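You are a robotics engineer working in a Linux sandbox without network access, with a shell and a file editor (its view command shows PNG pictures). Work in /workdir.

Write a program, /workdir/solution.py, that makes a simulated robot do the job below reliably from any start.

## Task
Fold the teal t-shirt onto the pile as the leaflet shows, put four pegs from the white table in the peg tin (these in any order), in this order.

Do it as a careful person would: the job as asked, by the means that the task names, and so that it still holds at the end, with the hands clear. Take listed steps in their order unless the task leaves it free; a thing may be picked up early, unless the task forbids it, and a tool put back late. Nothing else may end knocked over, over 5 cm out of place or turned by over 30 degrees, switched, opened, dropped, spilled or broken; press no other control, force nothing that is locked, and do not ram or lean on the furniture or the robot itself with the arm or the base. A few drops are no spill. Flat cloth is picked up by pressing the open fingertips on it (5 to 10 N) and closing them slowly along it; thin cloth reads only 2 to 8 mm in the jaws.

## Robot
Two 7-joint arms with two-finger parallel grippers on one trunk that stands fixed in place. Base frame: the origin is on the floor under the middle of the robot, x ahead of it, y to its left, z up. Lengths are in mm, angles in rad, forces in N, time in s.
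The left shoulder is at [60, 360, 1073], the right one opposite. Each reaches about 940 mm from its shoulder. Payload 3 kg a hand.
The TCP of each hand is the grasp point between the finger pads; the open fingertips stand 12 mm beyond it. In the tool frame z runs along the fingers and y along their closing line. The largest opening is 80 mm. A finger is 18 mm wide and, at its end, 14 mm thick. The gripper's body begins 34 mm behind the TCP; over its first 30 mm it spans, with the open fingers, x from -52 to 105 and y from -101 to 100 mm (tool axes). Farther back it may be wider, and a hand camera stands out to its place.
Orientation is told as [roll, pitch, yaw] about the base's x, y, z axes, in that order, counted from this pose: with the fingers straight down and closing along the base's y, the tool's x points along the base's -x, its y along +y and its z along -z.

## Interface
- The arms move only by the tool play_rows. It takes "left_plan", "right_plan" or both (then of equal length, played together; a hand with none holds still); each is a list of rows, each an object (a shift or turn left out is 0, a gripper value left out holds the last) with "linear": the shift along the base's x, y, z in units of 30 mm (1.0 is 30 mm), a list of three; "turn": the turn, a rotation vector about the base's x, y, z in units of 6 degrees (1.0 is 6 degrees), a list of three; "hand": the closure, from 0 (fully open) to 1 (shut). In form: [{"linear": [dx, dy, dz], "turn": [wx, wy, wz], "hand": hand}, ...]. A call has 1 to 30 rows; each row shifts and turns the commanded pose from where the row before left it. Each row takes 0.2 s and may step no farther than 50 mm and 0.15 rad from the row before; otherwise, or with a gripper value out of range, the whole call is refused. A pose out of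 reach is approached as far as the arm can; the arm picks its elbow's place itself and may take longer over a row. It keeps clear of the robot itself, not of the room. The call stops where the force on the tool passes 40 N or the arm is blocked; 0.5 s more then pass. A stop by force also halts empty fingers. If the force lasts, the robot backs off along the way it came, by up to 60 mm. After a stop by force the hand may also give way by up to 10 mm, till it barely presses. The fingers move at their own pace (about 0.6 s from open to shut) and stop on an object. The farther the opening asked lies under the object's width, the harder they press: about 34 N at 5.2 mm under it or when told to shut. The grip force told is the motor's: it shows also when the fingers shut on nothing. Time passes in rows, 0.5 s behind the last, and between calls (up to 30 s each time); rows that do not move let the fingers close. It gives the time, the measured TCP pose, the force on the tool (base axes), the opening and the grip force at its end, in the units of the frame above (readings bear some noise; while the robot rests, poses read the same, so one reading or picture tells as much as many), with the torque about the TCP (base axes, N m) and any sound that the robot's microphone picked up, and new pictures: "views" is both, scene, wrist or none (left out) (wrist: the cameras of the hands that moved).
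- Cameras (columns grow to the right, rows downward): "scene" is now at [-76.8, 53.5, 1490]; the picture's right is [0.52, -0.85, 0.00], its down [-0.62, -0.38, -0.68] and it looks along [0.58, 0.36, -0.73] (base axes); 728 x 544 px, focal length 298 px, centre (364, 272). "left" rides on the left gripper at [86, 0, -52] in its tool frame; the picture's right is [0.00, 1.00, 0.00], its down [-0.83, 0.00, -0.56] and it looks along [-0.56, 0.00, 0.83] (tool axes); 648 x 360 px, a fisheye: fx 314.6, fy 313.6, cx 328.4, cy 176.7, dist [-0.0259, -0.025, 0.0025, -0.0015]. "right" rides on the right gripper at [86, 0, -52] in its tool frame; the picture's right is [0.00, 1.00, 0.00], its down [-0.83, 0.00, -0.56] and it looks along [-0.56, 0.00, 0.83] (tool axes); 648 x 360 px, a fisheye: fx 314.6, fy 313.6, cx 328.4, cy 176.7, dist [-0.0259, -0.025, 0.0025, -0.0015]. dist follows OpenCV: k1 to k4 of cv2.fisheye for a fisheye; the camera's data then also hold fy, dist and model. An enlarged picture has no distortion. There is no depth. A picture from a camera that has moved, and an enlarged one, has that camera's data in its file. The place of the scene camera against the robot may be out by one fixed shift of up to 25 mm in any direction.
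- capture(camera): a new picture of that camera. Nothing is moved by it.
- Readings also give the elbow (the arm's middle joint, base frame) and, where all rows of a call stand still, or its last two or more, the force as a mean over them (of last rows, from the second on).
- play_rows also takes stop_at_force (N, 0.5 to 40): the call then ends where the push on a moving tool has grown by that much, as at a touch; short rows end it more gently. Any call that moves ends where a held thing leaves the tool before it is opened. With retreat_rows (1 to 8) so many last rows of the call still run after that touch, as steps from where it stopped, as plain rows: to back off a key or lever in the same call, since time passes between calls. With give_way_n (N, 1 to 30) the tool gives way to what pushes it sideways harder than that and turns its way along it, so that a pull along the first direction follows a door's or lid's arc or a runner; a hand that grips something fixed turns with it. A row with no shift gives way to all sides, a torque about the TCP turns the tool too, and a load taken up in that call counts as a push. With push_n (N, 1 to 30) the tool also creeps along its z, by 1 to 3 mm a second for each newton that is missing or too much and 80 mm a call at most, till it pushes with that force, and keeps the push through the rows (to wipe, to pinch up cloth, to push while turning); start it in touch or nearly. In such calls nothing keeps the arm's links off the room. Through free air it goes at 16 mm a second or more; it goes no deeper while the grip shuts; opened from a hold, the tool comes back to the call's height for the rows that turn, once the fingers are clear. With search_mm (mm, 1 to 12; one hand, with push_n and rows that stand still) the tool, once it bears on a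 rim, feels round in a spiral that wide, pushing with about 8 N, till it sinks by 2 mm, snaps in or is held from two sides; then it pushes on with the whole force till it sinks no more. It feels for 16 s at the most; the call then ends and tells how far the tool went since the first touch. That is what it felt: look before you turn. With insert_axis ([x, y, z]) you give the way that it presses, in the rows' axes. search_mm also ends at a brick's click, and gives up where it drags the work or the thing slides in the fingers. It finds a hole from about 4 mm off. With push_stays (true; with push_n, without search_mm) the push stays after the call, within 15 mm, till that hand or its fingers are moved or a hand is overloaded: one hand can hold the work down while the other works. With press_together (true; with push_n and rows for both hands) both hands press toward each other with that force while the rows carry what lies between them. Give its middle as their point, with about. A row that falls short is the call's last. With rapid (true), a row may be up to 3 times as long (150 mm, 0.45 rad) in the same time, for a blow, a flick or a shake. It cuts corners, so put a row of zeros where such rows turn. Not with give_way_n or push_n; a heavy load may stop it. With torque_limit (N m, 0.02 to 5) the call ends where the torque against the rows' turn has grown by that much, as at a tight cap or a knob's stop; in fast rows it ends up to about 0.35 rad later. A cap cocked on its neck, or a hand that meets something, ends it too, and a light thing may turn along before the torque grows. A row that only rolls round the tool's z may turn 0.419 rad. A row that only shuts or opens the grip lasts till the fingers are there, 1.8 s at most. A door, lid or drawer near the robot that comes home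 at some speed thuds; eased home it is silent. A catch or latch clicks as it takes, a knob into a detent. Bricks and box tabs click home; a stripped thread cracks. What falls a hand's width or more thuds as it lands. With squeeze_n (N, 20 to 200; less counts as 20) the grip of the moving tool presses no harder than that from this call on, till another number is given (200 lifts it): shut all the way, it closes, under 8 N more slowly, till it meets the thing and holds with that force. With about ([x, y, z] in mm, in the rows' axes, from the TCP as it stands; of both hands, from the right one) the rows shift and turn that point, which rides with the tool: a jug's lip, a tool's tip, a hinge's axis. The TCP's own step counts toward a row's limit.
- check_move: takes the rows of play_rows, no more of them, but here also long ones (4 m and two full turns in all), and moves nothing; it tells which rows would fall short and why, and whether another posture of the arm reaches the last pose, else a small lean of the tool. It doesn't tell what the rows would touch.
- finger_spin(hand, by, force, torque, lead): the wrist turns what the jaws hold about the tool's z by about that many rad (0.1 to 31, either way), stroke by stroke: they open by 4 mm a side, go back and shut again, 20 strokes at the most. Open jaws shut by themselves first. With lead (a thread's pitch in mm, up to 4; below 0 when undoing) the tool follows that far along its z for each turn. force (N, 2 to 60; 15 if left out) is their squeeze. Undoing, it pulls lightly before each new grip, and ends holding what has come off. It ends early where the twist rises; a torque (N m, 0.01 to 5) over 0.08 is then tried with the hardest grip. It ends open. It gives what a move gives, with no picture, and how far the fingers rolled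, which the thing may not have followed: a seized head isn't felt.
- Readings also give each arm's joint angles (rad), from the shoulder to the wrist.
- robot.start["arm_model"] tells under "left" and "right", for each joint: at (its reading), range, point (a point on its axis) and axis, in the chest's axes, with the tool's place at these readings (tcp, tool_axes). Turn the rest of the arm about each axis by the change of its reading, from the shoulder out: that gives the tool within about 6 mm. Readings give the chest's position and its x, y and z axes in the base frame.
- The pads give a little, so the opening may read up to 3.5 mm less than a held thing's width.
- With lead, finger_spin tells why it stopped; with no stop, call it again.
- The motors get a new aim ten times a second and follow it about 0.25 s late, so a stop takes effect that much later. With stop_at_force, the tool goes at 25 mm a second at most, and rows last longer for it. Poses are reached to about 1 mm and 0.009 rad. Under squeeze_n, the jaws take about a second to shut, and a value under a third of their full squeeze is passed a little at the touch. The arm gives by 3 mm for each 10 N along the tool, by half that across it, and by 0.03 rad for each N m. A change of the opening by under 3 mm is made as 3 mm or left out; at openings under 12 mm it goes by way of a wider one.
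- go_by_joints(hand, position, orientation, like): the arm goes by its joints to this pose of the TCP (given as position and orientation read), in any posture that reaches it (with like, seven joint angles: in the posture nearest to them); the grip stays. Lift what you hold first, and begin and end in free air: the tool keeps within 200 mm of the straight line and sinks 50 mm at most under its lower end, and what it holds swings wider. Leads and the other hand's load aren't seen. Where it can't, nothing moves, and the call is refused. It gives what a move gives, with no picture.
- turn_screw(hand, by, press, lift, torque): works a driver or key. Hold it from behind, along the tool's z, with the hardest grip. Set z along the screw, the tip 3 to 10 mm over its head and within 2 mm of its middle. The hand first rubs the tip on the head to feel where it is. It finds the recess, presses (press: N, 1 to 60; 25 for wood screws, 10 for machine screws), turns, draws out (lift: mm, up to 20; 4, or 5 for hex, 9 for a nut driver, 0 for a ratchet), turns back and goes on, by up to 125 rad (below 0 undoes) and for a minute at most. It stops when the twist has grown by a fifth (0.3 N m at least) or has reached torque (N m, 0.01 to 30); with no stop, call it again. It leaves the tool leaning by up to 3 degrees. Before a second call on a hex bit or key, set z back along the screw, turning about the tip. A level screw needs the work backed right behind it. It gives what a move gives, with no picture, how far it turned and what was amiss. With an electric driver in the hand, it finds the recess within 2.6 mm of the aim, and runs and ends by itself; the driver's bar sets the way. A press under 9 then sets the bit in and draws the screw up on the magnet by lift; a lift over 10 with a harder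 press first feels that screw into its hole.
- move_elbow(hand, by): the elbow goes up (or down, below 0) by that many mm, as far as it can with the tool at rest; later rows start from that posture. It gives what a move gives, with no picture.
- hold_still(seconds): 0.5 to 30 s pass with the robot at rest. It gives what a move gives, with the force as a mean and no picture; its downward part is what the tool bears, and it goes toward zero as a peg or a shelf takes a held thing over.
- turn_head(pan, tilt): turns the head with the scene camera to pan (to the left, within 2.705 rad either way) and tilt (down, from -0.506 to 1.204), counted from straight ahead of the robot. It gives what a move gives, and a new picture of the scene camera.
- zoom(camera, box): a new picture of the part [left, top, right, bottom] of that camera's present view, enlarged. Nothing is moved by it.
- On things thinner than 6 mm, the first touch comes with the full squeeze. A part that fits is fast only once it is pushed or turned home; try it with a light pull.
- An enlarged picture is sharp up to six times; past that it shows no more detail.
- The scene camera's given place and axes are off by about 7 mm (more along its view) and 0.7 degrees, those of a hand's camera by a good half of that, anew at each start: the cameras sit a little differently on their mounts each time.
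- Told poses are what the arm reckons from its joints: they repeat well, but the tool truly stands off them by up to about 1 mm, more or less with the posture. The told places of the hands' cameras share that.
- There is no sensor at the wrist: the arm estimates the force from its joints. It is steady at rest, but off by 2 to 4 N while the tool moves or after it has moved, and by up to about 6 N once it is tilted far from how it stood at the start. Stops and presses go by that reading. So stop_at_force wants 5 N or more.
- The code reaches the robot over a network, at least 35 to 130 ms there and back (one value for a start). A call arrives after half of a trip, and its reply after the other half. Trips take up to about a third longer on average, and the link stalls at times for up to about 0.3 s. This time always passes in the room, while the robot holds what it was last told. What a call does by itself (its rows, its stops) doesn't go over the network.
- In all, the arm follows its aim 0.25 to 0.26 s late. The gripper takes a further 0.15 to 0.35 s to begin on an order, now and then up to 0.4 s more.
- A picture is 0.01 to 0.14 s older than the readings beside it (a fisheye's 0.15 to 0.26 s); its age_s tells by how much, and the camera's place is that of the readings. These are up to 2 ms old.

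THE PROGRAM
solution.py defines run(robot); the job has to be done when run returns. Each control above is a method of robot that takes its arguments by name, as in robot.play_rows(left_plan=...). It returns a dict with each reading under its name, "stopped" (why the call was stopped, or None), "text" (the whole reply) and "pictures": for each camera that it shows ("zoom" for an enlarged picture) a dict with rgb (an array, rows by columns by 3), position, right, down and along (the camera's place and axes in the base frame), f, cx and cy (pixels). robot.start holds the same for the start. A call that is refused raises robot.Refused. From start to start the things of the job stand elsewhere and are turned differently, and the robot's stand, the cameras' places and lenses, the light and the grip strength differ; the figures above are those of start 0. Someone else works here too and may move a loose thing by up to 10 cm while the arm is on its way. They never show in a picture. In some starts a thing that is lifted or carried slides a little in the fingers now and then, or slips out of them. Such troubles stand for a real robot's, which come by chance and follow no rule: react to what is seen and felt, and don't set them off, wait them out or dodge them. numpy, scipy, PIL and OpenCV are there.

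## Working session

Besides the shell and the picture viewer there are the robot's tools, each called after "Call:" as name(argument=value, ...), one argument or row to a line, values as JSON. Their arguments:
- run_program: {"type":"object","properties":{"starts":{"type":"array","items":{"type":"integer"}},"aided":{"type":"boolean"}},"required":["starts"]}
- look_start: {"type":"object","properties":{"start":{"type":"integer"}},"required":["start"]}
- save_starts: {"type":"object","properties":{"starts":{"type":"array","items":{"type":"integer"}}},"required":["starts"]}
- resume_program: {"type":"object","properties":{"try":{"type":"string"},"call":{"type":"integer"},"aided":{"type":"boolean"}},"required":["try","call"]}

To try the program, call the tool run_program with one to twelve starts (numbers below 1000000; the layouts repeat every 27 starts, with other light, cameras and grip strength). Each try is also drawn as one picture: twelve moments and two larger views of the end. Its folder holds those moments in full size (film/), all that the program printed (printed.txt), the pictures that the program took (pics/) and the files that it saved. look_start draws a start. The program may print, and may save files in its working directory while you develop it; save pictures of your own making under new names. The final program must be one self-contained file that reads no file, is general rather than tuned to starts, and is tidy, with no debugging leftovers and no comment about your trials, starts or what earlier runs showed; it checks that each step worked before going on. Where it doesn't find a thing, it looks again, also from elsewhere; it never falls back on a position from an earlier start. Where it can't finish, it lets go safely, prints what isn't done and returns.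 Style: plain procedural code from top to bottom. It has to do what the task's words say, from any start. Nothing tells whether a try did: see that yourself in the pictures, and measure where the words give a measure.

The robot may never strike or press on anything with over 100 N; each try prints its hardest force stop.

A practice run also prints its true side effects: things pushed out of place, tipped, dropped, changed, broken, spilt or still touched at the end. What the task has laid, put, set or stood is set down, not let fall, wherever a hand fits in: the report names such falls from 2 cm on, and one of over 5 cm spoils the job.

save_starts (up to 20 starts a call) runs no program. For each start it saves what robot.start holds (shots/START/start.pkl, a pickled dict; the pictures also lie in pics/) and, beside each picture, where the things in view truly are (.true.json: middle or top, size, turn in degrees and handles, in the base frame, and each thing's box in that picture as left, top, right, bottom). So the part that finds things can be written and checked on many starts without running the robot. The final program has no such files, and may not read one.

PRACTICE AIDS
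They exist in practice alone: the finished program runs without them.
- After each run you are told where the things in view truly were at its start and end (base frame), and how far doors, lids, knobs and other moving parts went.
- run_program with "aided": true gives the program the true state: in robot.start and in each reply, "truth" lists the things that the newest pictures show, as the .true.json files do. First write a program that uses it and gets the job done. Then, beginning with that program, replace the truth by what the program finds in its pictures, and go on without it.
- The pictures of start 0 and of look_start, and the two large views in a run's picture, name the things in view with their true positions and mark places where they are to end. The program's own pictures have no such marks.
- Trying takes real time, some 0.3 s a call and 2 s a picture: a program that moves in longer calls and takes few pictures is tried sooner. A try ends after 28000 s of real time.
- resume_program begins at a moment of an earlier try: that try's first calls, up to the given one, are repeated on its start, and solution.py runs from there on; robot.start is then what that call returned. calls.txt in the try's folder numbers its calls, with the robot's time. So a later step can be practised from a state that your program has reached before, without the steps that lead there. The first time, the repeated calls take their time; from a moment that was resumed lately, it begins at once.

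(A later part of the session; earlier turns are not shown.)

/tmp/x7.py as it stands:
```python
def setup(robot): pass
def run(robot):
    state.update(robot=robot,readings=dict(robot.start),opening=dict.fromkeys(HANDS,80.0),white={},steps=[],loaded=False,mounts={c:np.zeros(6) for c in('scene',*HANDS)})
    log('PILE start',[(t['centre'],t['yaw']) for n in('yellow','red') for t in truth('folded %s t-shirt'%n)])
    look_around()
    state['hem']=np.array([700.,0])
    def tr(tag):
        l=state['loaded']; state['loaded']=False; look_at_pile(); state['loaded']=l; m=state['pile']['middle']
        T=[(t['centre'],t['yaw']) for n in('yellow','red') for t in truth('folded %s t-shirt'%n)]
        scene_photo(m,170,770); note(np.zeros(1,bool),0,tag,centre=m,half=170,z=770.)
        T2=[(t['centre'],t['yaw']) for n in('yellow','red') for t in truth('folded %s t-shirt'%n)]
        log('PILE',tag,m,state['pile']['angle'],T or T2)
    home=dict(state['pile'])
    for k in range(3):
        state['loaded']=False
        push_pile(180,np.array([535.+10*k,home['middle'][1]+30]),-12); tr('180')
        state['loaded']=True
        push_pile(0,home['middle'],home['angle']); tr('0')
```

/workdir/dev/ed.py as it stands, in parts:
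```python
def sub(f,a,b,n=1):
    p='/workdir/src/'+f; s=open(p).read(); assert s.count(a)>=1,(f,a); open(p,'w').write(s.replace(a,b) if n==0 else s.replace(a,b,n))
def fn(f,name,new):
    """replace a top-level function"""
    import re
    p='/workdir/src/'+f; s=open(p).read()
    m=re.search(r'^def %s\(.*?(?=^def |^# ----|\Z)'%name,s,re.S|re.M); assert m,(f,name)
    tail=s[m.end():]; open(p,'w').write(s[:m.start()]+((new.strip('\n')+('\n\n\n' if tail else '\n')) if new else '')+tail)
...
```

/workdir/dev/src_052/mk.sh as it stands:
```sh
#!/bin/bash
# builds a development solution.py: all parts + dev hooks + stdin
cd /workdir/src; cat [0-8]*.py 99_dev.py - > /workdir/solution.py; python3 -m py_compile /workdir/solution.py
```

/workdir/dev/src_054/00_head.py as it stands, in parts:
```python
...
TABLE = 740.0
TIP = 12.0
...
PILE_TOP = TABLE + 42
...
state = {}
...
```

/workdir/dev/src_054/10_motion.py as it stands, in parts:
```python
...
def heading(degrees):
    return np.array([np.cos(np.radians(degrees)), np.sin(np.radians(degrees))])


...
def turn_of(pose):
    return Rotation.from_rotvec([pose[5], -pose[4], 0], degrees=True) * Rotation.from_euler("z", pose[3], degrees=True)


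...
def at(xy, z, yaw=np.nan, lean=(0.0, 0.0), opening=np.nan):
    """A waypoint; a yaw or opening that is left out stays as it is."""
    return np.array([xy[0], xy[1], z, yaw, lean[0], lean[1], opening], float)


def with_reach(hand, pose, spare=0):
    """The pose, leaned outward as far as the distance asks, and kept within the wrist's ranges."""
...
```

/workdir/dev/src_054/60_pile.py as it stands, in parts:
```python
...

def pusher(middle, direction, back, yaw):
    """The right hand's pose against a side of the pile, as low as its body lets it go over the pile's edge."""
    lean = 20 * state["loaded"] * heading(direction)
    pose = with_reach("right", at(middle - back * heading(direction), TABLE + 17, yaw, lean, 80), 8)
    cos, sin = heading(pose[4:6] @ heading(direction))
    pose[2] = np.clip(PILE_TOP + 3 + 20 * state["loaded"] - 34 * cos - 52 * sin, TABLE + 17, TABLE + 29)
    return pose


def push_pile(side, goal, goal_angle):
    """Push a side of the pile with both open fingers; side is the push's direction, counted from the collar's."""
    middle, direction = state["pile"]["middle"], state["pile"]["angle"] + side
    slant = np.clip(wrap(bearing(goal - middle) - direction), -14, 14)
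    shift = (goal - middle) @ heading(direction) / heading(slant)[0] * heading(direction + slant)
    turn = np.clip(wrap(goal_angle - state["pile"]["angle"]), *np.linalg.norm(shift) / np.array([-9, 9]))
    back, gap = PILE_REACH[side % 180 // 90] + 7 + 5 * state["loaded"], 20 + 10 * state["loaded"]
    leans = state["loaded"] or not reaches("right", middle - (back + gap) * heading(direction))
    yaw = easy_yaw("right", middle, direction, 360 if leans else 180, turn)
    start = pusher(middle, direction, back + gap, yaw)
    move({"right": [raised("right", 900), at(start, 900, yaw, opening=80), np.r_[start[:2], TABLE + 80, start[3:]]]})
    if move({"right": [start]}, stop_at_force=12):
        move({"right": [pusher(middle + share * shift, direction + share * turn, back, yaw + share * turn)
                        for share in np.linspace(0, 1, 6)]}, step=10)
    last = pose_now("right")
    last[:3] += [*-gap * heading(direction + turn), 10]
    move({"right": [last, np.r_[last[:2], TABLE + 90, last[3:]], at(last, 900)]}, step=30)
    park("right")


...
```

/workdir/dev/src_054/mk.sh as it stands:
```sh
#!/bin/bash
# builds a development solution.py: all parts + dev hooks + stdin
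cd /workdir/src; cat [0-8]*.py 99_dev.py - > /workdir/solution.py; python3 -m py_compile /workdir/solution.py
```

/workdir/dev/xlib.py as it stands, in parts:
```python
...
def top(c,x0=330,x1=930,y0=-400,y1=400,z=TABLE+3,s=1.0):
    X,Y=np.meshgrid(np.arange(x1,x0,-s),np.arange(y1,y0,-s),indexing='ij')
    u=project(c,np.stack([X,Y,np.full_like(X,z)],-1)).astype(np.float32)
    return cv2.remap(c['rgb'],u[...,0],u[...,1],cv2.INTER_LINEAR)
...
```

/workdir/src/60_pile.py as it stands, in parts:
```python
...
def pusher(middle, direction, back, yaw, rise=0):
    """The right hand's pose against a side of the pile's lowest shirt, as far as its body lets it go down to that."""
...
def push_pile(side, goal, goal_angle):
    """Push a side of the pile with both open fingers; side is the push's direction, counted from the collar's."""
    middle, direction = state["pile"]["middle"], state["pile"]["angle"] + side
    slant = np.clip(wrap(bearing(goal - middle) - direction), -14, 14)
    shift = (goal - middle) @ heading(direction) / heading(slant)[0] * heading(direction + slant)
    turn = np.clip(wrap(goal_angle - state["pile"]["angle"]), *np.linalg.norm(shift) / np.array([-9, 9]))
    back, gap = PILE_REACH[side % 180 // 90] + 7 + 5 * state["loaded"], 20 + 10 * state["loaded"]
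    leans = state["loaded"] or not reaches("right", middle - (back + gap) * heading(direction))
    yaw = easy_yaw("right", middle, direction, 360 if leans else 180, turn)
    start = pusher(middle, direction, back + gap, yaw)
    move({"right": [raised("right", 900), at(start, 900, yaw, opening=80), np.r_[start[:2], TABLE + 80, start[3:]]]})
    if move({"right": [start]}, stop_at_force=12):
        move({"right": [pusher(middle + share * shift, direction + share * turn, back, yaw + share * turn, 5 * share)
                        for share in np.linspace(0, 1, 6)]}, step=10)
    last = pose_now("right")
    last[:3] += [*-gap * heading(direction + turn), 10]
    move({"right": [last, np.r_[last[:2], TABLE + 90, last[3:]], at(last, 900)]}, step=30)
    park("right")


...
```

Call:
run_program(
  starts=[9,2,19,8,14,18,24,7],
  aided=true,
)

```text
start 9: the program ran to its end; ended at 152 s after 91 calls; force stops 0; side effects: none; picture: runs/058_start9/film.png
truly, at the start (base frame, mm): teal t-shirt middle [611.0, -169.0, 763.0], its own corners (two of the hem, then the upper outer ends) [[581.0, -172.0, 751.0], [571.0, -192.0, 741.0], [654.0, -223.0, 741.0], [523.0, -112.0, 741.0]], the middle of its top edge [661.0, -131.0, 742.0], 22% lying open; peg middle [547.0, 198.0, 748.0], turned 180.0 degrees; peg tin inside top [517.0, 355.0, 744.0], turned -172.0 degrees; peg middle [595.0, -326.0, 748.0], turned 176.0 degrees; peg middle [485.0, -524.0, 748.0], turned 94.0 degrees; peg middle [526.0, -2.0, 748.0], turned -145.0 degrees; folded yellow t-shirt middle [731.0, -520.0, 771.0], turned -115.0 degrees; folded red t-shirt middle [725.0, -522.0, 750.0], turned -118.0 degrees; peg tin middle [517.0, 355.0, 762.0], turned -172.0 degrees
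truly, at the end (base frame, mm): teal t-shirt middle [611.0, -169.0, 763.0], its own corners (two of the hem, then the upper outer ends) [[581.0, -172.0, 751.0], [571.0, -192.0, 741.0], [654.0, -223.0, 741.0], [523.0, -112.0, 741.0]], the middle of its top edge [661.0, -131.0, 742.0], 22% lying open; peg middle [612.0, -528.0, 748.0], turned 79.0 degrees; peg tin inside top [517.0, 355.0, 744.0], turned -172.0 degrees; peg middle [595.0, -326.0, 748.0], turned 176.0 degrees; peg middle [526.0, -2.0, 748.0], turned -145.0 degrees; peg middle [547.0, 198.0, 748.0], turned 180.0 degrees; peg tin middle [517.0, 355.0, 762.0], turned -172.0 degrees

start 2: the program ran to its end; ended at 158 s after 92 calls; force stops 1, the hardest at 40 N; side effects: none; picture: runs/058_start2/film.png
truly, at the start (base frame, mm): teal t-shirt middle [666.0, -84.0, 763.0], its own corners (two of the hem, then the upper outer ends) [[637.0, -75.0, 751.0], [620.0, -88.0, 741.0], [681.0, -152.0, 741.0], [612.0, 5.0, 741.0]], the middle of its top edge [727.0, -72.0, 742.0], 23% lying open; peg middle [529.0, -646.0, 748.0], turned 30.0 degrees; peg tin inside top [806.0, 178.0, 744.0], turned -22.0 degrees; peg middle [752.0, -691.0, 748.0], turned 36.0 degrees; peg middle [540.0, 223.0, 748.0], turned -169.0 degrees; peg middle [609.0, 521.0, 748.0], turned -126.0 degrees; peg tin middle [806.0, 178.0, 762.0], turned -22.0 degrees; folded yellow t-shirt middle [782.0, -418.0, 771.0], turned -122.0 degrees; folded red t-shirt middle [775.0, -420.0, 750.0], turned -125.0 degrees
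truly, at the end (base frame, mm): teal t-shirt middle [666.0, -84.0, 763.0], its own corners (two of the hem, then the upper outer ends) [[637.0, -75.0, 751.0], [620.0, -88.0, 741.0], [681.0, -152.0, 741.0], [612.0, 5.0, 741.0]], the middle of its top edge [727.0, -72.0, 742.0], 23% lying open; peg middle [529.0, -646.0, 748.0], turned 30.0 degrees; peg tin inside top [806.0, 178.0, 744.0], turned -22.0 degrees; peg middle [752.0, -691.0, 748.0], turned 36.0 degrees; peg middle [540.0, 223.0, 748.0], turned -169.0 degrees; peg middle [609.0, 521.0, 748.0], turned -126.0 degrees

start 19: the program ran to its end; ended at 170 s after 91 calls; force stops 0; side effects: none; picture: runs/058_start19/film.png
truly, at the start (base frame, mm): teal t-shirt middle [617.0, 45.0, 763.0], its own corners (two of the hem, then the upper outer ends) [[590.0, 32.0, 751.0], [588.0, 10.0, 741.0], [676.0, 9.0, 741.0], [515.0, 69.0, 741.0]], the middle of its top edge [652.0, 97.0, 742.0], 23% lying open; peg middle [507.0, -423.0, 748.0], turned -50.0 degrees; peg tin inside top [864.0, 603.0, 744.0], turned -126.0 degrees; peg middle [575.0, -510.0, 748.0], turned -128.0 degrees; peg middle [642.0, 319.0, 748.0], turned -103.0 degrees; peg middle [526.0, 577.0, 748.0], turned -66.0 degrees; folded yellow t-shirt middle [750.0, -284.0, 771.0], turned -120.0 degrees; folded red t-shirt middle [743.0, -286.0, 750.0], turned -123.0 degrees
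truly, at the end (base frame, mm): teal t-shirt middle [617.0, 45.0, 763.0], its own corners (two of the hem, then the upper outer ends) [[590.0, 32.0, 751.0], [588.0, 10.0, 741.0], [676.0, 9.0, 741.0], [515.0, 69.0, 741.0]], the middle of its top edge [652.0, 97.0, 742.0], 23% lying open; peg middle [507.0, -423.0, 748.0], turned -50.0 degrees; peg tin inside top [864.0, 603.0, 744.0], turned -126.0 degrees; peg middle [575.0, -510.0, 748.0], turned -128.0 degrees; peg middle [642.0, 319.0, 748.0], turned -103.0 degrees; peg middle [526.0, 577.0, 748.0], turned -66.0 degrees

start 8: the program ran to its end; ended at 145 s after 83 calls; force stops 2, the hardest at 40 N; side effects: none; picture: runs/058_start8/film.png
truly, at the start (base frame, mm): teal t-shirt middle [664.0, -200.0, 763.0], its own corners (two of the hem, then the upper outer ends) [[634.0, -201.0, 751.0], [623.0, -220.0, 741.0], [704.0, -257.0, 741.0], [581.0, -137.0, 741.0]], the middle of its top edge [717.0, -166.0, 742.0], 22% lying open; peg middle [699.0, 354.0, 748.0], turned 60.0 degrees; peg tin inside top [794.0, 183.0, 744.0], turned -6.0 degrees; peg middle [765.0, -46.0, 748.0], turned 65.0 degrees; peg middle [536.0, -392.0, 748.0], turned -94.0 degrees; peg middle [503.0, -676.0, 748.0], turned -70.0 degrees; peg tin middle [794.0, 183.0, 762.0], turned -6.0 degrees
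truly, at the end (base frame, mm): teal t-shirt middle [664.0, -200.0, 763.0], its own corners (two of the hem, then the upper outer ends) [[634.0, -201.0, 751.0], [623.0, -220.0, 741.0], [704.0, -257.0, 741.0], [581.0, -137.0, 741.0]], the middle of its top edge [717.0, -166.0, 742.0], 22% lying open; peg middle [699.0, 354.0, 748.0], turned 60.0 degrees; peg tin inside top [794.0, 183.0, 744.0], turned -6.0 degrees; peg middle [765.0, -46.0, 748.0], turned 65.0 degrees; peg middle [481.0, -366.0, 748.0], turned -162.0 degrees; peg middle [503.0, -676.0, 748.0], turned -70.0 degrees

start 14: the program ran to its end; ended at 157 s after 96 calls; force stops 1, the hardest at 40 N; side effects: child pile was pushed out of place; picture: runs/058_start14/film.png
truly, at the start (base frame, mm): teal t-shirt middle [686.0, 42.0, 763.0], its own corners (two of the hem, then the upper outer ends) [[656.0, 38.0, 751.0], [647.0, 19.0, 741.0], [730.0, -12.0, 741.0], [598.0, 98.0, 741.0]], the middle of its top edge [736.0, 80.0, 742.0], 23% lying open; peg middle [483.0, -610.0, 748.0], turned -93.0 degrees; peg tin inside top [880.0, 602.0, 744.0], turned -88.0 degrees; peg middle [561.0, 358.0, 748.0], turned 149.0 degrees; peg middle [585.0, -426.0, 748.0], turned -21.0 degrees; peg middle [634.0, 528.0, 748.0], turned -64.0 degrees; folded yellow t-shirt middle [776.0, -316.0, 771.0], turned -89.0 degrees; folded red t-shirt middle [775.0, -324.0, 750.0], turned -91.0 degrees; leaflet middle [932.0, 94.0, 873.0], turned -92.0 degrees
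truly, at the end (base frame, mm): teal t-shirt middle [686.0, 42.0, 763.0], its own corners (two of the hem, then the upper outer ends) [[656.0, 38.0, 751.0], [647.0, 19.0, 741.0], [730.0, -12.0, 741.0], [598.0, 98.0, 741.0]], the middle of its top edge [736.0, 80.0, 742.0], 23% lying open; peg middle [483.0, -610.0, 748.0], turned -93.0 degrees; peg tin inside top [880.0, 602.0, 744.0], turned -88.0 degrees; peg middle [561.0, 358.0, 748.0], turned 149.0 degrees; peg middle [585.0, -426.0, 748.0], turned -21.0 degrees; peg middle [634.0, 528.0, 748.0], turned -64.0 degrees

start 18: the program ran to its end; ended at 149 s after 79 calls; force stops 3, the hardest at 40 N; side effects: none; picture: runs/058_start18/film.png
truly, at the start (base frame, mm): teal t-shirt middle [667.0, 35.0, 763.0], its own corners (two of the hem, then the upper outer ends) [[637.0, 37.0, 751.0], [624.0, 20.0, 741.0], [700.0, -26.0, 741.0], [590.0, 107.0, 741.0]], the middle of its top edge [723.0, 64.0, 742.0], 22% lying open; peg middle [610.0, 158.0, 748.0], turned 4.0 degrees; peg tin inside top [777.0, 492.0, 744.0], turned -145.0 degrees; peg middle [681.0, -166.0, 748.0], turned -13.0 degrees; peg middle [463.0, 531.0, 748.0], turned -79.0 degrees; peg middle [636.0, -517.0, 748.0], turned -142.0 degrees; folded yellow t-shirt middle [736.0, -319.0, 771.0], turned -95.0 degrees; folded red t-shirt middle [734.0, -332.0, 750.0], turned -98.0 degrees
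truly, at the end (base frame, mm): teal t-shirt middle [667.0, 35.0, 763.0], its own corners (two of the hem, then the upper outer ends) [[637.0, 37.0, 751.0], [624.0, 20.0, 741.0], [700.0, -26.0, 741.0], [590.0, 107.0, 741.0]], the middle of its top edge [723.0, 64.0, 742.0], 22% lying open; peg middle [610.0, 158.0, 748.0], turned 4.0 degrees; peg tin inside top [777.0, 492.0, 744.0], turned -145.0 degrees; peg middle [681.0, -166.0, 748.0], turned -13.0 degrees; peg middle [463.0, 531.0, 748.0], turned -79.0 degrees; peg middle [636.0, -517.0, 748.0], turned -142.0 degrees

start 24: the program ran to its end; ended at 132 s after 75 calls; force stops 0; side effects: none; picture: runs/058_start24/film.png
truly, at the start (base frame, mm): teal t-shirt middle [652.0, -8.0, 763.0], its own corners (two of the hem, then the upper outer ends) [[622.0, -11.0, 751.0], [612.0, -30.0, 741.0], [695.0, -62.0, 741.0], [564.0, 49.0, 741.0]], the middle of its top edge [702.0, 30.0, 742.0], 22% lying open; peg middle [465.0, 381.0, 748.0], turned -45.0 degrees; peg tin inside top [733.0, 256.0, 744.0], turned -54.0 degrees; peg middle [638.0, -488.0, 748.0], turned 150.0 degrees; peg middle [472.0, -464.0, 748.0], turned -60.0 degrees; peg middle [481.0, 134.0, 748.0], turned -179.0 degrees; folded yellow t-shirt middle [653.0, -265.0, 771.0], turned -81.0 degrees; folded red t-shirt middle [655.0, -267.0, 750.0], turned -83.0 degrees; peg tin middle [733.0, 256.0, 762.0], turned -54.0 degrees
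truly, at the end (base frame, mm): teal t-shirt middle [652.0, -8.0, 763.0], its own corners (two of the hem, then the upper outer ends) [[622.0, -11.0, 751.0], [612.0, -30.0, 741.0], [695.0, -62.0, 741.0], [564.0, 49.0, 741.0]], the middle of its top edge [702.0, 30.0, 742.0], 22% lying open; peg middle [465.0, 381.0, 748.0], turned -45.0 degrees; peg tin inside top [733.0, 256.0, 744.0], turned -54.0 degrees; peg middle [638.0, -488.0, 748.0], turned 150.0 degrees; peg middle [472.0, -464.0, 748.0], turned -60.0 degrees; peg middle [481.0, 134.0, 748.0], turned -179.0 degrees

start 7: the program ran to its end; ended at 124 s after 74 calls; force stops 1, the hardest at 40 N; side effects: none; picture: runs/058_start7/film.png
truly, at the start (base frame, mm): teal t-shirt middle [654.0, 48.0, 763.0], its own corners (two of the hem, then the upper outer ends) [[625.0, 46.0, 751.0], [614.0, 27.0, 741.0], [695.0, -8.0, 741.0], [570.0, 109.0, 741.0]], the middle of its top edge [706.0, 84.0, 742.0], 22% lying open; peg middle [539.0, 265.0, 748.0], turned 53.0 degrees; peg tin inside top [826.0, 376.0, 744.0], turned 29.0 degrees; peg middle [510.0, -486.0, 748.0], turned -9.0 degrees; peg middle [642.0, 470.0, 748.0], turned -162.0 degrees; peg middle [450.0, -228.0, 748.0], turned 154.0 degrees; folded yellow t-shirt middle [665.0, -319.0, 771.0], turned -76.0 degrees; folded red t-shirt middle [667.0, -321.0, 750.0], turned -78.0 degrees; leaflet middle [963.0, -13.0, 873.0], turned -82.0 degrees
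truly, at the end (base frame, mm): teal t-shirt middle [654.0, 48.0, 763.0], its own corners (two of the hem, then the upper outer ends) [[625.0, 46.0, 751.0], [614.0, 27.0, 741.0], [695.0, -8.0, 741.0], [570.0, 109.0, 741.0]], the middle of its top edge [706.0, 84.0, 742.0], 22% lying open; peg middle [539.0, 265.0, 748.0], turned 53.0 degrees; peg tin inside top [826.0, 376.0, 744.0], turned 29.0 degrees; peg middle [510.0, -486.0, 748.0], turned -9.0 degrees; peg middle [642.0, 470.0, 748.0], turned -162.0 degrees; peg middle [448.0, -225.0, 748.0], turned 158.0 degrees
```

```bash
cd /workdir; for d in runs/058*; do echo $d; grep -E -B1 "limit|asked" $d/log.txt | cut -c1-200;  grep -E "PILE [01]" $d/log.txt | cut -c1-150; done
```

```text
runs/058_start14
[144s 162r] #90 r [391, -263, 759, -9, 10, -6] F[1.0, 1.2, 2.0] o80.0 g0.0 J[-2.2, -0.4, 2.5, 2.9, -0.3, -0.2, 0.9] 
[150s 168r] #91 r [575, -304, 763, -2, 20, 0] F[-0.2, -0.3, 1.0] o80.0 g0.1 J[-2.6, -0.7, 2.5, 2.2, -1.5, -0.4, 1.7] stopped in row 23 (right hand): the force on the tool passed its limit at 40 N (the
[42s 56r] PILE 180 [526.5, -288.9] -8.0 []
[67s 82r] PILE 0 [770.8, -308.1] 5.0 []
[90s 106r] PILE 180 [538.1, -286.7] -9.0 []
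[113s 135r] PILE 0 [772.3, -309.4] 6.0 []
[136s 158r] PILE 180 [545.6, -287.8] -9.0 []
[157s 174r] PILE 0 [694.8, -309.0] 0.0 []
runs/058_start18
[55s 66r] #43 r [374, -265, 759, -9, 9, -6] F[-1.1, -1.4, 1.2] o79.9 g0.0 J[-2.2, -0.4, 2.5, 2.9, -0.3, -0.2, 0.8] 
[59s 70r] #44 r [517, -292, 762, -6, 16, -3] F[-1.5, -1.1, 0.7] o79.9 g0.1 J[-2.6, -0.5, 2.7, 2.6, -0.5, -0.2, 0.8] stopped in row 19 (right hand): the force on the tool passed its limit at 40 N (the 
--
[92s 96r] #58 r [385, -265, 759, -9, 9, -6] F[0.3, -0.4, 1.5] o79.9 g0.1 J[-1.3, -0.9, 2.1, 2.7, 1.8, 0.6, -0.6] 
[97s 103r] #59 r [597, -310, 765, -5, 20, -1] F[-1.8, 0.2, 1.2] o79.9 g0.0 J[-1.8, -1.2, 2.0, 2.2, 1.9, 0.7, -0.9] stopped in row 24 (right hand): the force on the tool passed its limit at 40 N (the r
--
[135s 133r] #73 r [398, -267, 760, -9, 10, -6] F[0.3, -1.0, 2.0] o79.9 g0.0 J[-2.2, -0.4, 2.6, 2.9, -0.3, -0.2, 0.8] 
[139s 138r] #74 r [574, -304, 761, -5, 20, -2] F[0.0, 0.4, 1.7] o79.9 g0.1 J[-2.8, -0.6, 2.8, 2.4, -0.5, -0.2, 0.7] stopped in row 21 (right hand): the force on the tool passed its limit at 40 N (the 
[47s 62r] PILE 180 [528.6, -289.1] -9.0 []
[68s 78r] PILE 0 [635.0, -306.4] -5.0 []
[84s 91r] PILE 180 [539.0, -290.3] -9.0 []
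[106s 110r] PILE 0 [709.6, -322.1] 0.0 []
[127s 129r] PILE 180 [550.9, -290.7] -9.0 []
[149s 146r] PILE 0 [692.7, -315.4] -4.0 []
runs/058_start19
[47s 59r] PILE 180 [546.9, -223.7] -9.0 []
[74s 84r] PILE 0 [738.6, -291.4] -28.0 []
[97s 106r] PILE 180 [545.0, -244.1] -11.0 []
[122s 130r] PILE 0 [733.8, -300.0] -28.0 []
[145s 149r] PILE 180 [560.5, -251.7] -9.0 []
[169s 168r] PILE 0 [723.1, -304.0] -28.0 []
runs/058_start2
[54s 62r] #43 r [400, -328, 759, -8, 8, -4] F[0.6, -0.5, 0.0] o80.0 g0.0 J[-1.6, -0.8, 2.1, 2.7, 1.8, 0.5, -0.9] 
[60s 69r] #44 r [632, -347, 765, -28, 18, -9] F[-1.2, -0.5, 0.0] o80.0 g0.0 J[-2.0, -1.1, 2.1, 2.1, 1.6, 0.6, -0.4] stopped in row 27 (right hand): the force on the tool passed its limit at 40 N (the 
[46s 58r] PILE 180 [554.2, -349.7] -8.0 [([556.0, -348.0, 771.0], -99.0)]
[67s 75r] PILE 0 [723.2, -415.7] -23.0 []
[87s 94r] PILE 180 [551.2, -381.0] -7.0 [([543.0, -381.0, 771.0], -100.0), ([548.0, -392.0, 750.0], -102.0)]
[110s 117r] PILE 0 [761.2, -446.2] -27.0 []
[132s 140r] PILE 180 [547.7, -391.4] -9.0 [([549.0, -389.0, 771.0], -100.0), ([555.0, -399.0, 750.0], -103.0)]
[157s 169r] PILE 0 [760.9, -447.1] -29.0 []
runs/058_start24
[42s 54r] PILE 180 [531.3, -257.9] -2.0 []
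[63s 71r] PILE 0 [642.8, -263.0] 9.0 []
[79s 85r] PILE 180 [541.8, -255.9] -1.0 []
[98s 100r] PILE 0 [641.2, -260.9] 9.0 []
[114s 113r] PILE 180 [551.0, -255.1] 1.0 []
[132s 129r] PILE 0 [641.8, -259.3] 10.0 []
runs/058_start7
[85s 84r] #54 r [394, -345, 759, 8, 7, 2] F[-0.8, 0.1, 1.3] o80.0 g0.0 
[88s 86r] #55 r [491, -347, 761, 11, 14, 3] F[-0.9, -0.5, 1.4] o80.0 g0.1 stopped in row 14 (right hand): the force on the tool passed its limit at 40 N (the readings are from after th
[41s 50r] PILE 180 [537.2, -325.6] 3.0 []
[63s 66r] PILE 0 [658.1, -313.1] 17.0 []
[79s 80r] PILE 180 [548.4, -323.1] 8.0 []
[93s 90r] PILE 0 [607.4, -320.2] 13.0 []
[106s 101r] PILE 180 [555.9, -324.1] 10.0 []
[124s 115r] PILE 0 [658.4, -313.8] 16.0 []
runs/058_start8
[54s 73r] #43 r [387, -468, 758, -7, 9, 1] F[1.0, 0.2, -0.7] o80.0 g0.0 J[-0.9, 0.4, 0.7, 2.8, 0.9, -0.3, -1.0] 
[58s 78r] #44 r [556, -476, 764, -19, 18, -6] F[-0.8, 0.0, -0.6] o80.0 g0.2 stopped in row 21 (right hand): the force on the tool passed its limit at 40 N (the readings are from after th
--
[90s 103r] #58 r [386, -490, 759, -8, 9, 1] F[0.5, 0.0, -1.5] o80.0 g0.1 
[96s 109r] #59 r [584, -485, 763, -21, 19, -7] F[-1.1, 0.2, -2.3] o80.0 g0.0 stopped in row 25 (right hand): the force on the tool passed its limit at 40 N (the readings are from after th
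[47s 69r] PILE 180 [541.2, -487.3] -7.0 [([541.0, -484.0, 771.0], -98.0), ([550.0, -494.0, 750.0], -103.0)]
[67s 85r] PILE 0 [668.5, -521.7] -16.0 [([669.0, -518.0, 771.0], -107.0)]
[83s 99r] PILE 180 [540.9, -511.1] -8.0 [([541.0, -507.0, 771.0], -100.0), ([546.0, -517.0, 750.0], -102.0)]
[104s 116r] PILE 0 [688.1, -551.0] -16.0 [([691.0, -546.0, 771.0], -107.0)]
[124s 132r] PILE 180 [549.1, -515.9] -11.0 [([551.0, -512.0, 771.0], -100.0), ([556.0, -522.0, 750.0], -102.0)]
[144s 152r] PILE 0 [762.1, -575.2] -22.0 []
runs/058_start9
[45s 54r] PILE 180 [530.4, -487.0] -9.0 [([533.0, -485.0, 771.0], -100.0), ([538.0, -497.0, 750.0], -102.0)]
[68s 77r] PILE 0 [740.4, -505.6] -8.0 []
[91s 98r] PILE 180 [537.8, -488.3] -12.0 [([540.0, -486.0, 771.0], -103.0), ([548.0, -492.0, 750.0], -102.0)]
[111s 120r] PILE 0 [732.9, -509.4] -13.0 []
[134s 136r] PILE 180 [558.3, -483.4] -9.0 [([549.0, -483.0, 771.0], -102.0), ([559.0, -487.0, 750.0], -100.0)]
[152s 152r] PILE 0 [723.7, -513.5] -13.0 []
```

```bash
cd /workdir/dev; cat > /tmp/e.py <<'EOF'
from ed import *
fn('60_pile.py','pusher','''def pusher(middle, direction, back, yaw):
    """The right hand's pose against a side of the pile: just off the table, if its body then clears the pile's top.
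    It leans away from the teal shirt once that lies there."""
    way = heading(direction)
    pose = with_reach("right", at(middle - back * way, TABLE + 17, yaw, 20 * state["loaded"] * way, 80), 8)
    lean = pose[4:6] @ way
    if lean > 0:
        pose[4:6] = lean * way
    tips = turn_of(pose).apply([(x, y, -TIP) for x in (-9, 9) for y in (-54, 54)])
    pose[2] = max(TABLE + 3.5 - tips[:, 2].min(), PILE_TOP - 9 - heading(lean) @ [34, 52])
    return pose
''')
sub('60_pile.py','back, yaw + share * turn, 5 * share)','back, yaw + share * turn)')
EOF
PYTHONPATH=. python3 /tmp/e.py; cd ../src; ./mk.sh < /tmp/x7.py
```

```text
(no output)
```

Call:
run_program(
  starts=[9,2,19,8,14,18,24,7],
  aided=true,
)

```text
start 9: the program ran to its end; ended at 158 s after 99 calls; force stops 0; side effects: none; picture: runs/059_start9/film.png
truly, at the start (base frame, mm): teal t-shirt middle [611.0, -169.0, 763.0], its own corners (two of the hem, then the upper outer ends) [[581.0, -172.0, 751.0], [571.0, -192.0, 741.0], [654.0, -223.0, 741.0], [523.0, -112.0, 741.0]], the middle of its top edge [661.0, -131.0, 742.0], 22% lying open; peg middle [547.0, 198.0, 748.0], turned 180.0 degrees; peg tin inside top [517.0, 355.0, 744.0], turned -172.0 degrees; peg middle [595.0, -326.0, 748.0], turned 176.0 degrees; peg middle [485.0, -524.0, 748.0], turned 94.0 degrees; peg middle [526.0, -2.0, 748.0], turned -145.0 degrees; folded yellow t-shirt middle [731.0, -520.0, 771.0], turned -115.0 degrees; folded red t-shirt middle [725.0, -522.0, 750.0], turned -118.0 degrees; peg tin middle [517.0, 355.0, 762.0], turned -172.0 degrees
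truly, at the end (base frame, mm): teal t-shirt middle [611.0, -169.0, 763.0], its own corners (two of the hem, then the upper outer ends) [[581.0, -172.0, 751.0], [571.0, -192.0, 741.0], [654.0, -223.0, 741.0], [523.0, -112.0, 741.0]], the middle of its top edge [661.0, -131.0, 742.0], 22% lying open; peg middle [617.0, -521.0, 748.0], turned 84.0 degrees; peg tin inside top [517.0, 355.0, 744.0], turned -172.0 degrees; peg middle [595.0, -326.0, 748.0], turned 176.0 degrees; peg middle [526.0, -2.0, 748.0], turned -145.0 degrees; peg middle [547.0, 198.0, 748.0], turned 180.0 degrees; peg tin middle [517.0, 355.0, 762.0], turned -172.0 degrees

start 2: the program ran to its end; ended at 158 s after 101 calls; force stops 0; side effects: none; picture: runs/059_start2/film.png
truly, at the start (base frame, mm): teal t-shirt middle [666.0, -84.0, 763.0], its own corners (two of the hem, then the upper outer ends) [[637.0, -75.0, 751.0], [620.0, -88.0, 741.0], [681.0, -152.0, 741.0], [612.0, 5.0, 741.0]], the middle of its top edge [727.0, -72.0, 742.0], 23% lying open; peg middle [529.0, -646.0, 748.0], turned 30.0 degrees; peg tin inside top [806.0, 178.0, 744.0], turned -22.0 degrees; peg middle [752.0, -691.0, 748.0], turned 36.0 degrees; peg middle [540.0, 223.0, 748.0], turned -169.0 degrees; peg middle [609.0, 521.0, 748.0], turned -126.0 degrees; peg tin middle [806.0, 178.0, 762.0], turned -22.0 degrees; folded yellow t-shirt middle [782.0, -418.0, 771.0], turned -122.0 degrees; folded red t-shirt middle [775.0, -420.0, 750.0], turned -125.0 degrees
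truly, at the end (base frame, mm): teal t-shirt middle [666.0, -84.0, 763.0], its own corners (two of the hem, then the upper outer ends) [[637.0, -75.0, 751.0], [620.0, -88.0, 741.0], [681.0, -152.0, 741.0], [612.0, 5.0, 741.0]], the middle of its top edge [727.0, -72.0, 742.0], 23% lying open; peg middle [529.0, -646.0, 748.0], turned 30.0 degrees; peg tin inside top [806.0, 178.0, 744.0], turned -22.0 degrees; peg middle [752.0, -691.0, 748.0], turned 36.0 degrees; peg middle [540.0, 223.0, 748.0], turned -169.0 degrees; peg middle [609.0, 521.0, 748.0], turned -126.0 degrees

start 19: the program ran to its end; ended at 158 s after 89 calls; force stops 0; side effects: child pile was pushed out of place; picture: runs/059_start19/film.png
truly, at the start (base frame, mm): teal t-shirt middle [617.0, 45.0, 763.0], its own corners (two of the hem, then the upper outer ends) [[590.0, 32.0, 751.0], [588.0, 10.0, 741.0], [676.0, 9.0, 741.0], [515.0, 69.0, 741.0]], the middle of its top edge [652.0, 97.0, 742.0], 23% lying open; peg middle [507.0, -423.0, 748.0], turned -50.0 degrees; peg tin inside top [864.0, 603.0, 744.0], turned -126.0 degrees; peg middle [575.0, -510.0, 748.0], turned -128.0 degrees; peg middle [642.0, 319.0, 748.0], turned -103.0 degrees; peg middle [526.0, 577.0, 748.0], turned -66.0 degrees; folded yellow t-shirt middle [750.0, -284.0, 771.0], turned -120.0 degrees; folded red t-shirt middle [743.0, -286.0, 750.0], turned -123.0 degrees
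truly, at the end (base frame, mm): teal t-shirt middle [617.0, 45.0, 763.0], its own corners (two of the hem, then the upper outer ends) [[590.0, 32.0, 751.0], [588.0, 10.0, 741.0], [676.0, 9.0, 741.0], [515.0, 69.0, 741.0]], the middle of its top edge [652.0, 97.0, 742.0], 23% lying open; peg middle [507.0, -424.0, 748.0], turned -50.0 degrees; peg tin inside top [864.0, 603.0, 744.0], turned -126.0 degrees; peg middle [575.0, -510.0, 748.0], turned -128.0 degrees; peg middle [642.0, 319.0, 748.0], turned -103.0 degrees; peg middle [526.0, 577.0, 748.0], turned -66.0 degrees

start 8: the program ran to its end; ended at 159 s after 101 calls; force stops 0; side effects: none; picture: runs/059_start8/film.png
truly, at the start (base frame, mm): teal t-shirt middle [664.0, -200.0, 763.0], its own corners (two of the hem, then the upper outer ends) [[634.0, -201.0, 751.0], [623.0, -220.0, 741.0], [704.0, -257.0, 741.0], [581.0, -137.0, 741.0]], the middle of its top edge [717.0, -166.0, 742.0], 22% lying open; peg middle [699.0, 354.0, 748.0], turned 60.0 degrees; peg tin inside top [794.0, 183.0, 744.0], turned -6.0 degrees; peg middle [765.0, -46.0, 748.0], turned 65.0 degrees; peg middle [536.0, -392.0, 748.0], turned -94.0 degrees; peg middle [503.0, -676.0, 748.0], turned -70.0 degrees; peg tin middle [794.0, 183.0, 762.0], turned -6.0 degrees
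truly, at the end (base frame, mm): teal t-shirt middle [664.0, -200.0, 763.0], its own corners (two of the hem, then the upper outer ends) [[634.0, -201.0, 751.0], [623.0, -220.0, 741.0], [704.0, -257.0, 741.0], [581.0, -137.0, 741.0]], the middle of its top edge [717.0, -166.0, 742.0], 22% lying open; peg middle [699.0, 354.0, 748.0], turned 60.0 degrees; peg tin inside top [794.0, 183.0, 744.0], turned -6.0 degrees; peg middle [765.0, -46.0, 748.0], turned 65.0 degrees; peg middle [485.0, -367.0, 748.0], turned -162.0 degrees; peg middle [503.0, -676.0, 748.0], turned -70.0 degrees

start 14: the program ran to its end; ended at 160 s after 100 calls; force stops 1, the hardest at 40 N; side effects: none; picture: runs/059_start14/film.png
truly, at the start (base frame, mm): teal t-shirt middle [686.0, 42.0, 763.0], its own corners (two of the hem, then the upper outer ends) [[656.0, 38.0, 751.0], [647.0, 19.0, 741.0], [730.0, -12.0, 741.0], [598.0, 98.0, 741.0]], the middle of its top edge [736.0, 80.0, 742.0], 23% lying open; peg middle [483.0, -610.0, 748.0], turned -93.0 degrees; peg tin inside top [880.0, 602.0, 744.0], turned -88.0 degrees; peg middle [561.0, 358.0, 748.0], turned 149.0 degrees; peg middle [585.0, -426.0, 748.0], turned -21.0 degrees; peg middle [634.0, 528.0, 748.0], turned -64.0 degrees; folded yellow t-shirt middle [776.0, -316.0, 771.0], turned -89.0 degrees; folded red t-shirt middle [775.0, -324.0, 750.0], turned -91.0 degrees; leaflet middle [932.0, 94.0, 873.0], turned -92.0 degrees
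truly, at the end (base frame, mm): teal t-shirt middle [686.0, 42.0, 763.0], its own corners (two of the hem, then the upper outer ends) [[656.0, 38.0, 751.0], [647.0, 19.0, 741.0], [730.0, -12.0, 741.0], [598.0, 98.0, 741.0]], the middle of its top edge [736.0, 80.0, 742.0], 23% lying open; peg middle [483.0, -610.0, 748.0], turned -93.0 degrees; peg tin inside top [880.0, 602.0, 744.0], turned -88.0 degrees; peg middle [561.0, 358.0, 748.0], turned 149.0 degrees; peg middle [585.0, -426.0, 748.0], turned -21.0 degrees; peg middle [634.0, 528.0, 748.0], turned -64.0 degrees

start 18: the program ran to its end; ended at 142 s after 86 calls; force stops 0; side effects: none; picture: runs/059_start18/film.png
truly, at the start (base frame, mm): teal t-shirt middle [667.0, 35.0, 763.0], its own corners (two of the hem, then the upper outer ends) [[637.0, 37.0, 751.0], [624.0, 20.0, 741.0], [700.0, -26.0, 741.0], [590.0, 107.0, 741.0]], the middle of its top edge [723.0, 64.0, 742.0], 22% lying open; peg middle [610.0, 158.0, 748.0], turned 4.0 degrees; peg tin inside top [777.0, 492.0, 744.0], turned -145.0 degrees; peg middle [681.0, -166.0, 748.0], turned -13.0 degrees; peg middle [463.0, 531.0, 748.0], turned -79.0 degrees; peg middle [636.0, -517.0, 748.0], turned -142.0 degrees; folded yellow t-shirt middle [736.0, -319.0, 771.0], turned -95.0 degrees; folded red t-shirt middle [734.0, -332.0, 750.0], turned -98.0 degrees
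truly, at the end (base frame, mm): teal t-shirt middle [667.0, 35.0, 763.0], its own corners (two of the hem, then the upper outer ends) [[637.0, 37.0, 751.0], [624.0, 20.0, 741.0], [700.0, -26.0, 741.0], [590.0, 107.0, 741.0]], the middle of its top edge [723.0, 64.0, 742.0], 22% lying open; peg middle [610.0, 158.0, 748.0], turned 4.0 degrees; peg tin inside top [777.0, 492.0, 744.0], turned -145.0 degrees; peg middle [681.0, -166.0, 748.0], turned -13.0 degrees; peg middle [463.0, 531.0, 748.0], turned -79.0 degrees; peg middle [636.0, -517.0, 748.0], turned -142.0 degrees

start 24: the program ran to its end; ended at 130 s after 75 calls; force stops 0; side effects: none; picture: runs/059_start24/film.png
truly, at the start (base frame, mm): teal t-shirt middle [652.0, -8.0, 763.0], its own corners (two of the hem, then the upper outer ends) [[622.0, -11.0, 751.0], [612.0, -30.0, 741.0], [695.0, -62.0, 741.0], [564.0, 49.0, 741.0]], the middle of its top edge [702.0, 30.0, 742.0], 22% lying open; peg middle [465.0, 381.0, 748.0], turned -45.0 degrees; peg tin inside top [733.0, 256.0, 744.0], turned -54.0 degrees; peg middle [638.0, -488.0, 748.0], turned 150.0 degrees; peg middle [472.0, -464.0, 748.0], turned -60.0 degrees; peg middle [481.0, 134.0, 748.0], turned -179.0 degrees; folded yellow t-shirt middle [653.0, -265.0, 771.0], turned -81.0 degrees; folded red t-shirt middle [655.0, -267.0, 750.0], turned -83.0 degrees; peg tin middle [733.0, 256.0, 762.0], turned -54.0 degrees
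truly, at the end (base frame, mm): teal t-shirt middle [652.0, -8.0, 763.0], its own corners (two of the hem, then the upper outer ends) [[622.0, -11.0, 751.0], [612.0, -30.0, 741.0], [695.0, -62.0, 741.0], [564.0, 49.0, 741.0]], the middle of its top edge [702.0, 30.0, 742.0], 22% lying open; peg middle [465.0, 381.0, 748.0], turned -45.0 degrees; peg tin inside top [733.0, 256.0, 744.0], turned -54.0 degrees; peg middle [638.0, -488.0, 748.0], turned 150.0 degrees; peg middle [472.0, -464.0, 748.0], turned -60.0 degrees; peg middle [481.0, 134.0, 748.0], turned -179.0 degrees

start 7: the program ran to its end; ended at 126 s after 73 calls; force stops 0; side effects: none; picture: runs/059_start7/film.png
truly, at the start (base frame, mm): teal t-shirt middle [654.0, 48.0, 763.0], its own corners (two of the hem, then the upper outer ends) [[625.0, 46.0, 751.0], [614.0, 27.0, 741.0], [695.0, -8.0, 741.0], [570.0, 109.0, 741.0]], the middle of its top edge [706.0, 84.0, 742.0], 22% lying open; peg middle [539.0, 265.0, 748.0], turned 53.0 degrees; peg tin inside top [826.0, 376.0, 744.0], turned 29.0 degrees; peg middle [510.0, -486.0, 748.0], turned -9.0 degrees; peg middle [642.0, 470.0, 748.0], turned -162.0 degrees; peg middle [450.0, -228.0, 748.0], turned 154.0 degrees; folded yellow t-shirt middle [665.0, -319.0, 771.0], turned -76.0 degrees; folded red t-shirt middle [667.0, -321.0, 750.0], turned -78.0 degrees; leaflet middle [963.0, -13.0, 873.0], turned -82.0 degrees
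truly, at the end (base frame, mm): teal t-shirt middle [654.0, 48.0, 763.0], its own corners (two of the hem, then the upper outer ends) [[625.0, 46.0, 751.0], [614.0, 27.0, 741.0], [695.0, -8.0, 741.0], [570.0, 109.0, 741.0]], the middle of its top edge [706.0, 84.0, 742.0], 22% lying open; peg middle [539.0, 265.0, 748.0], turned 53.0 degrees; peg tin inside top [826.0, 376.0, 744.0], turned 29.0 degrees; peg middle [510.0, -486.0, 748.0], turned -9.0 degrees; peg middle [642.0, 470.0, 748.0], turned -162.0 degrees; peg middle [448.0, -225.0, 748.0], turned 159.0 degrees
```

```bash
cd /workdir; for d in runs/059*; do echo $d; grep -E -B1 "limit|asked" $d/log.txt | cut -c1-200;  grep -E "PILE [01]" $d/log.txt | cut -c1-150; done
```

```text
runs/059_start14
[144s 149r] #90 r [394, -270, 757, -8, 10, -1] F[0.9, 2.1, 2.6] o80.0 g0.0 J[-1.4, -0.8, 2.1, 2.7, 1.9, 0.5, -0.8] 
[151s 156r] #91 r [644, -322, 757, 1, 20, 0] F[0.7, 1.6, 2.9] o80.0 g0.0 J[-1.9, -1.2, 2.1, 2.1, 1.8, 0.7, -1.0] stopped in row 28 (right hand): the force on the tool passed its limit at 40 N (the rea
[45s 52r] PILE 180 [529.2, -292.5] -8.0 []
[68s 75r] PILE 0 [777.8, -319.0] 4.0 []
[91s 101r] PILE 180 [537.4, -290.8] -7.0 []
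[113s 123r] PILE 0 [777.0, -318.4] 3.0 []
[136s 144r] PILE 180 [548.0, -291.8] -8.0 []
[158s 166r] PILE 0 [768.3, -318.5] 3.0 []
runs/059_start18
[45s 57r] PILE 180 [529.2, -293.1] -9.0 []
[68s 81r] PILE 0 [729.4, -321.5] -1.0 []
[90s 103r] PILE 180 [537.1, -294.1] -9.0 []
[114s 124r] PILE 0 [713.8, -326.9] -90.0 []
[128s 135r] PILE 180 [722.3, -304.2] 3.0 []
[142s 146r] PILE 0 [728.3, -304.9] 3.0 []
runs/059_start19
[149s 160r] #84 r [549, -408, 820, 85, 2, 20] F[-0.2, 0.2, 0.1] o80.2 g0.0 
[152s 163r] #85 r [549, -407, 770, 85, 1, 20] F[0.4, 0.9, 2.0] o80.2 g0.0 stopped in row 2 (right hand): the force on the tool changed by as much as was asked; the commanded pose now l
[49s 59r] PILE 180 [548.0, -225.3] -9.0 []
[75s 84r] PILE 0 [740.1, -285.0] -27.0 []
[97s 110r] PILE 180 [546.8, -241.2] -9.0 []
[123s 135r] PILE 0 [736.9, -292.5] -26.0 []
[145s 157r] PILE 180 [561.7, -251.7] 85.0 []
[157s 169r] PILE 0 [549.1, -253.6] -8.0 []
runs/059_start2
[44s 55r] PILE 180 [553.5, -348.7] -8.0 [([555.0, -347.0, 771.0], -99.0)]
[66s 78r] PILE 0 [769.6, -423.0] -27.0 []
[88s 100r] PILE 180 [545.4, -371.9] -10.0 [([547.0, -370.0, 771.0], -101.0), ([553.0, -383.0, 750.0], -103.0)]
[112s 126r] PILE 0 [762.0, -439.6] -26.0 []
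[134s 155r] PILE 180 [547.6, -388.0] -9.0 [([549.0, -386.0, 771.0], -100.0), ([555.0, -398.0, 750.0], -102.0)]
[157s 181r] PILE 0 [759.1, -448.7] -26.0 []
runs/059_start24
[38s 44r] PILE 180 [530.7, -259.2] -1.0 []
[58s 60r] PILE 0 [641.6, -264.2] 12.0 []
[75s 73r] PILE 180 [543.2, -267.6] 3.0 []
[96s 91r] PILE 0 [642.4, -265.9] 11.0 []
[112s 107r] PILE 180 [552.3, -266.4] 3.0 []
[130s 123r] PILE 0 [641.8, -267.4] 11.0 []
runs/059_start7
[40s 50r] PILE 180 [537.3, -324.7] 3.0 []
[64s 67r] PILE 0 [659.8, -323.3] 17.0 []
[80s 82r] PILE 180 [551.1, -334.8] 8.0 []
[96s 96r] PILE 0 [660.3, -323.3] 17.0 []
[112s 109r] PILE 180 [559.7, -335.2] 9.0 []
[126s 123r] PILE 0 [659.3, -323.1] 16.0 []
runs/059_start8
[47s 57r] PILE 180 [541.2, -486.8] -8.0 [([541.0, -484.0, 771.0], -100.0), ([549.0, -497.0, 750.0], -103.0)]
[69s 81r] PILE 0 [769.8, -552.2] -23.0 []
[92s 107r] PILE 180 [536.4, -510.0] -9.0 [([535.0, -507.0, 771.0], -101.0), ([546.0, -521.0, 750.0], -103.0)]
[114s 133r] PILE 0 [762.9, -568.2] -22.0 []
[136s 157r] PILE 180 [544.6, -513.4] -11.0 [([545.0, -510.0, 771.0], -101.0), ([555.0, -524.0, 750.0], -102.0)]
[157s 178r] PILE 0 [762.9, -567.4] -23.0 []
runs/059_start9
[46s 58r] PILE 180 [530.4, -491.0] -8.0 [([533.0, -488.0, 771.0], -98.0), ([538.0, -500.0, 750.0], -102.0)]
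[69s 88r] PILE 0 [738.0, -507.2] -8.0 []
[92s 113r] PILE 180 [536.2, -491.7] -9.0 [([539.0, -489.0, 771.0], -100.0), ([547.0, -498.0, 750.0], -102.0)]
[112s 137r] PILE 0 [734.9, -508.4] -11.0 []
[135s 162r] PILE 180 [546.8, -487.3] -11.0 [([549.0, -485.0, 771.0], -102.0), ([558.0, -491.0, 750.0], -102.0)]
[156s 186r] PILE 0 [734.8, -507.7] -13.0 []
```

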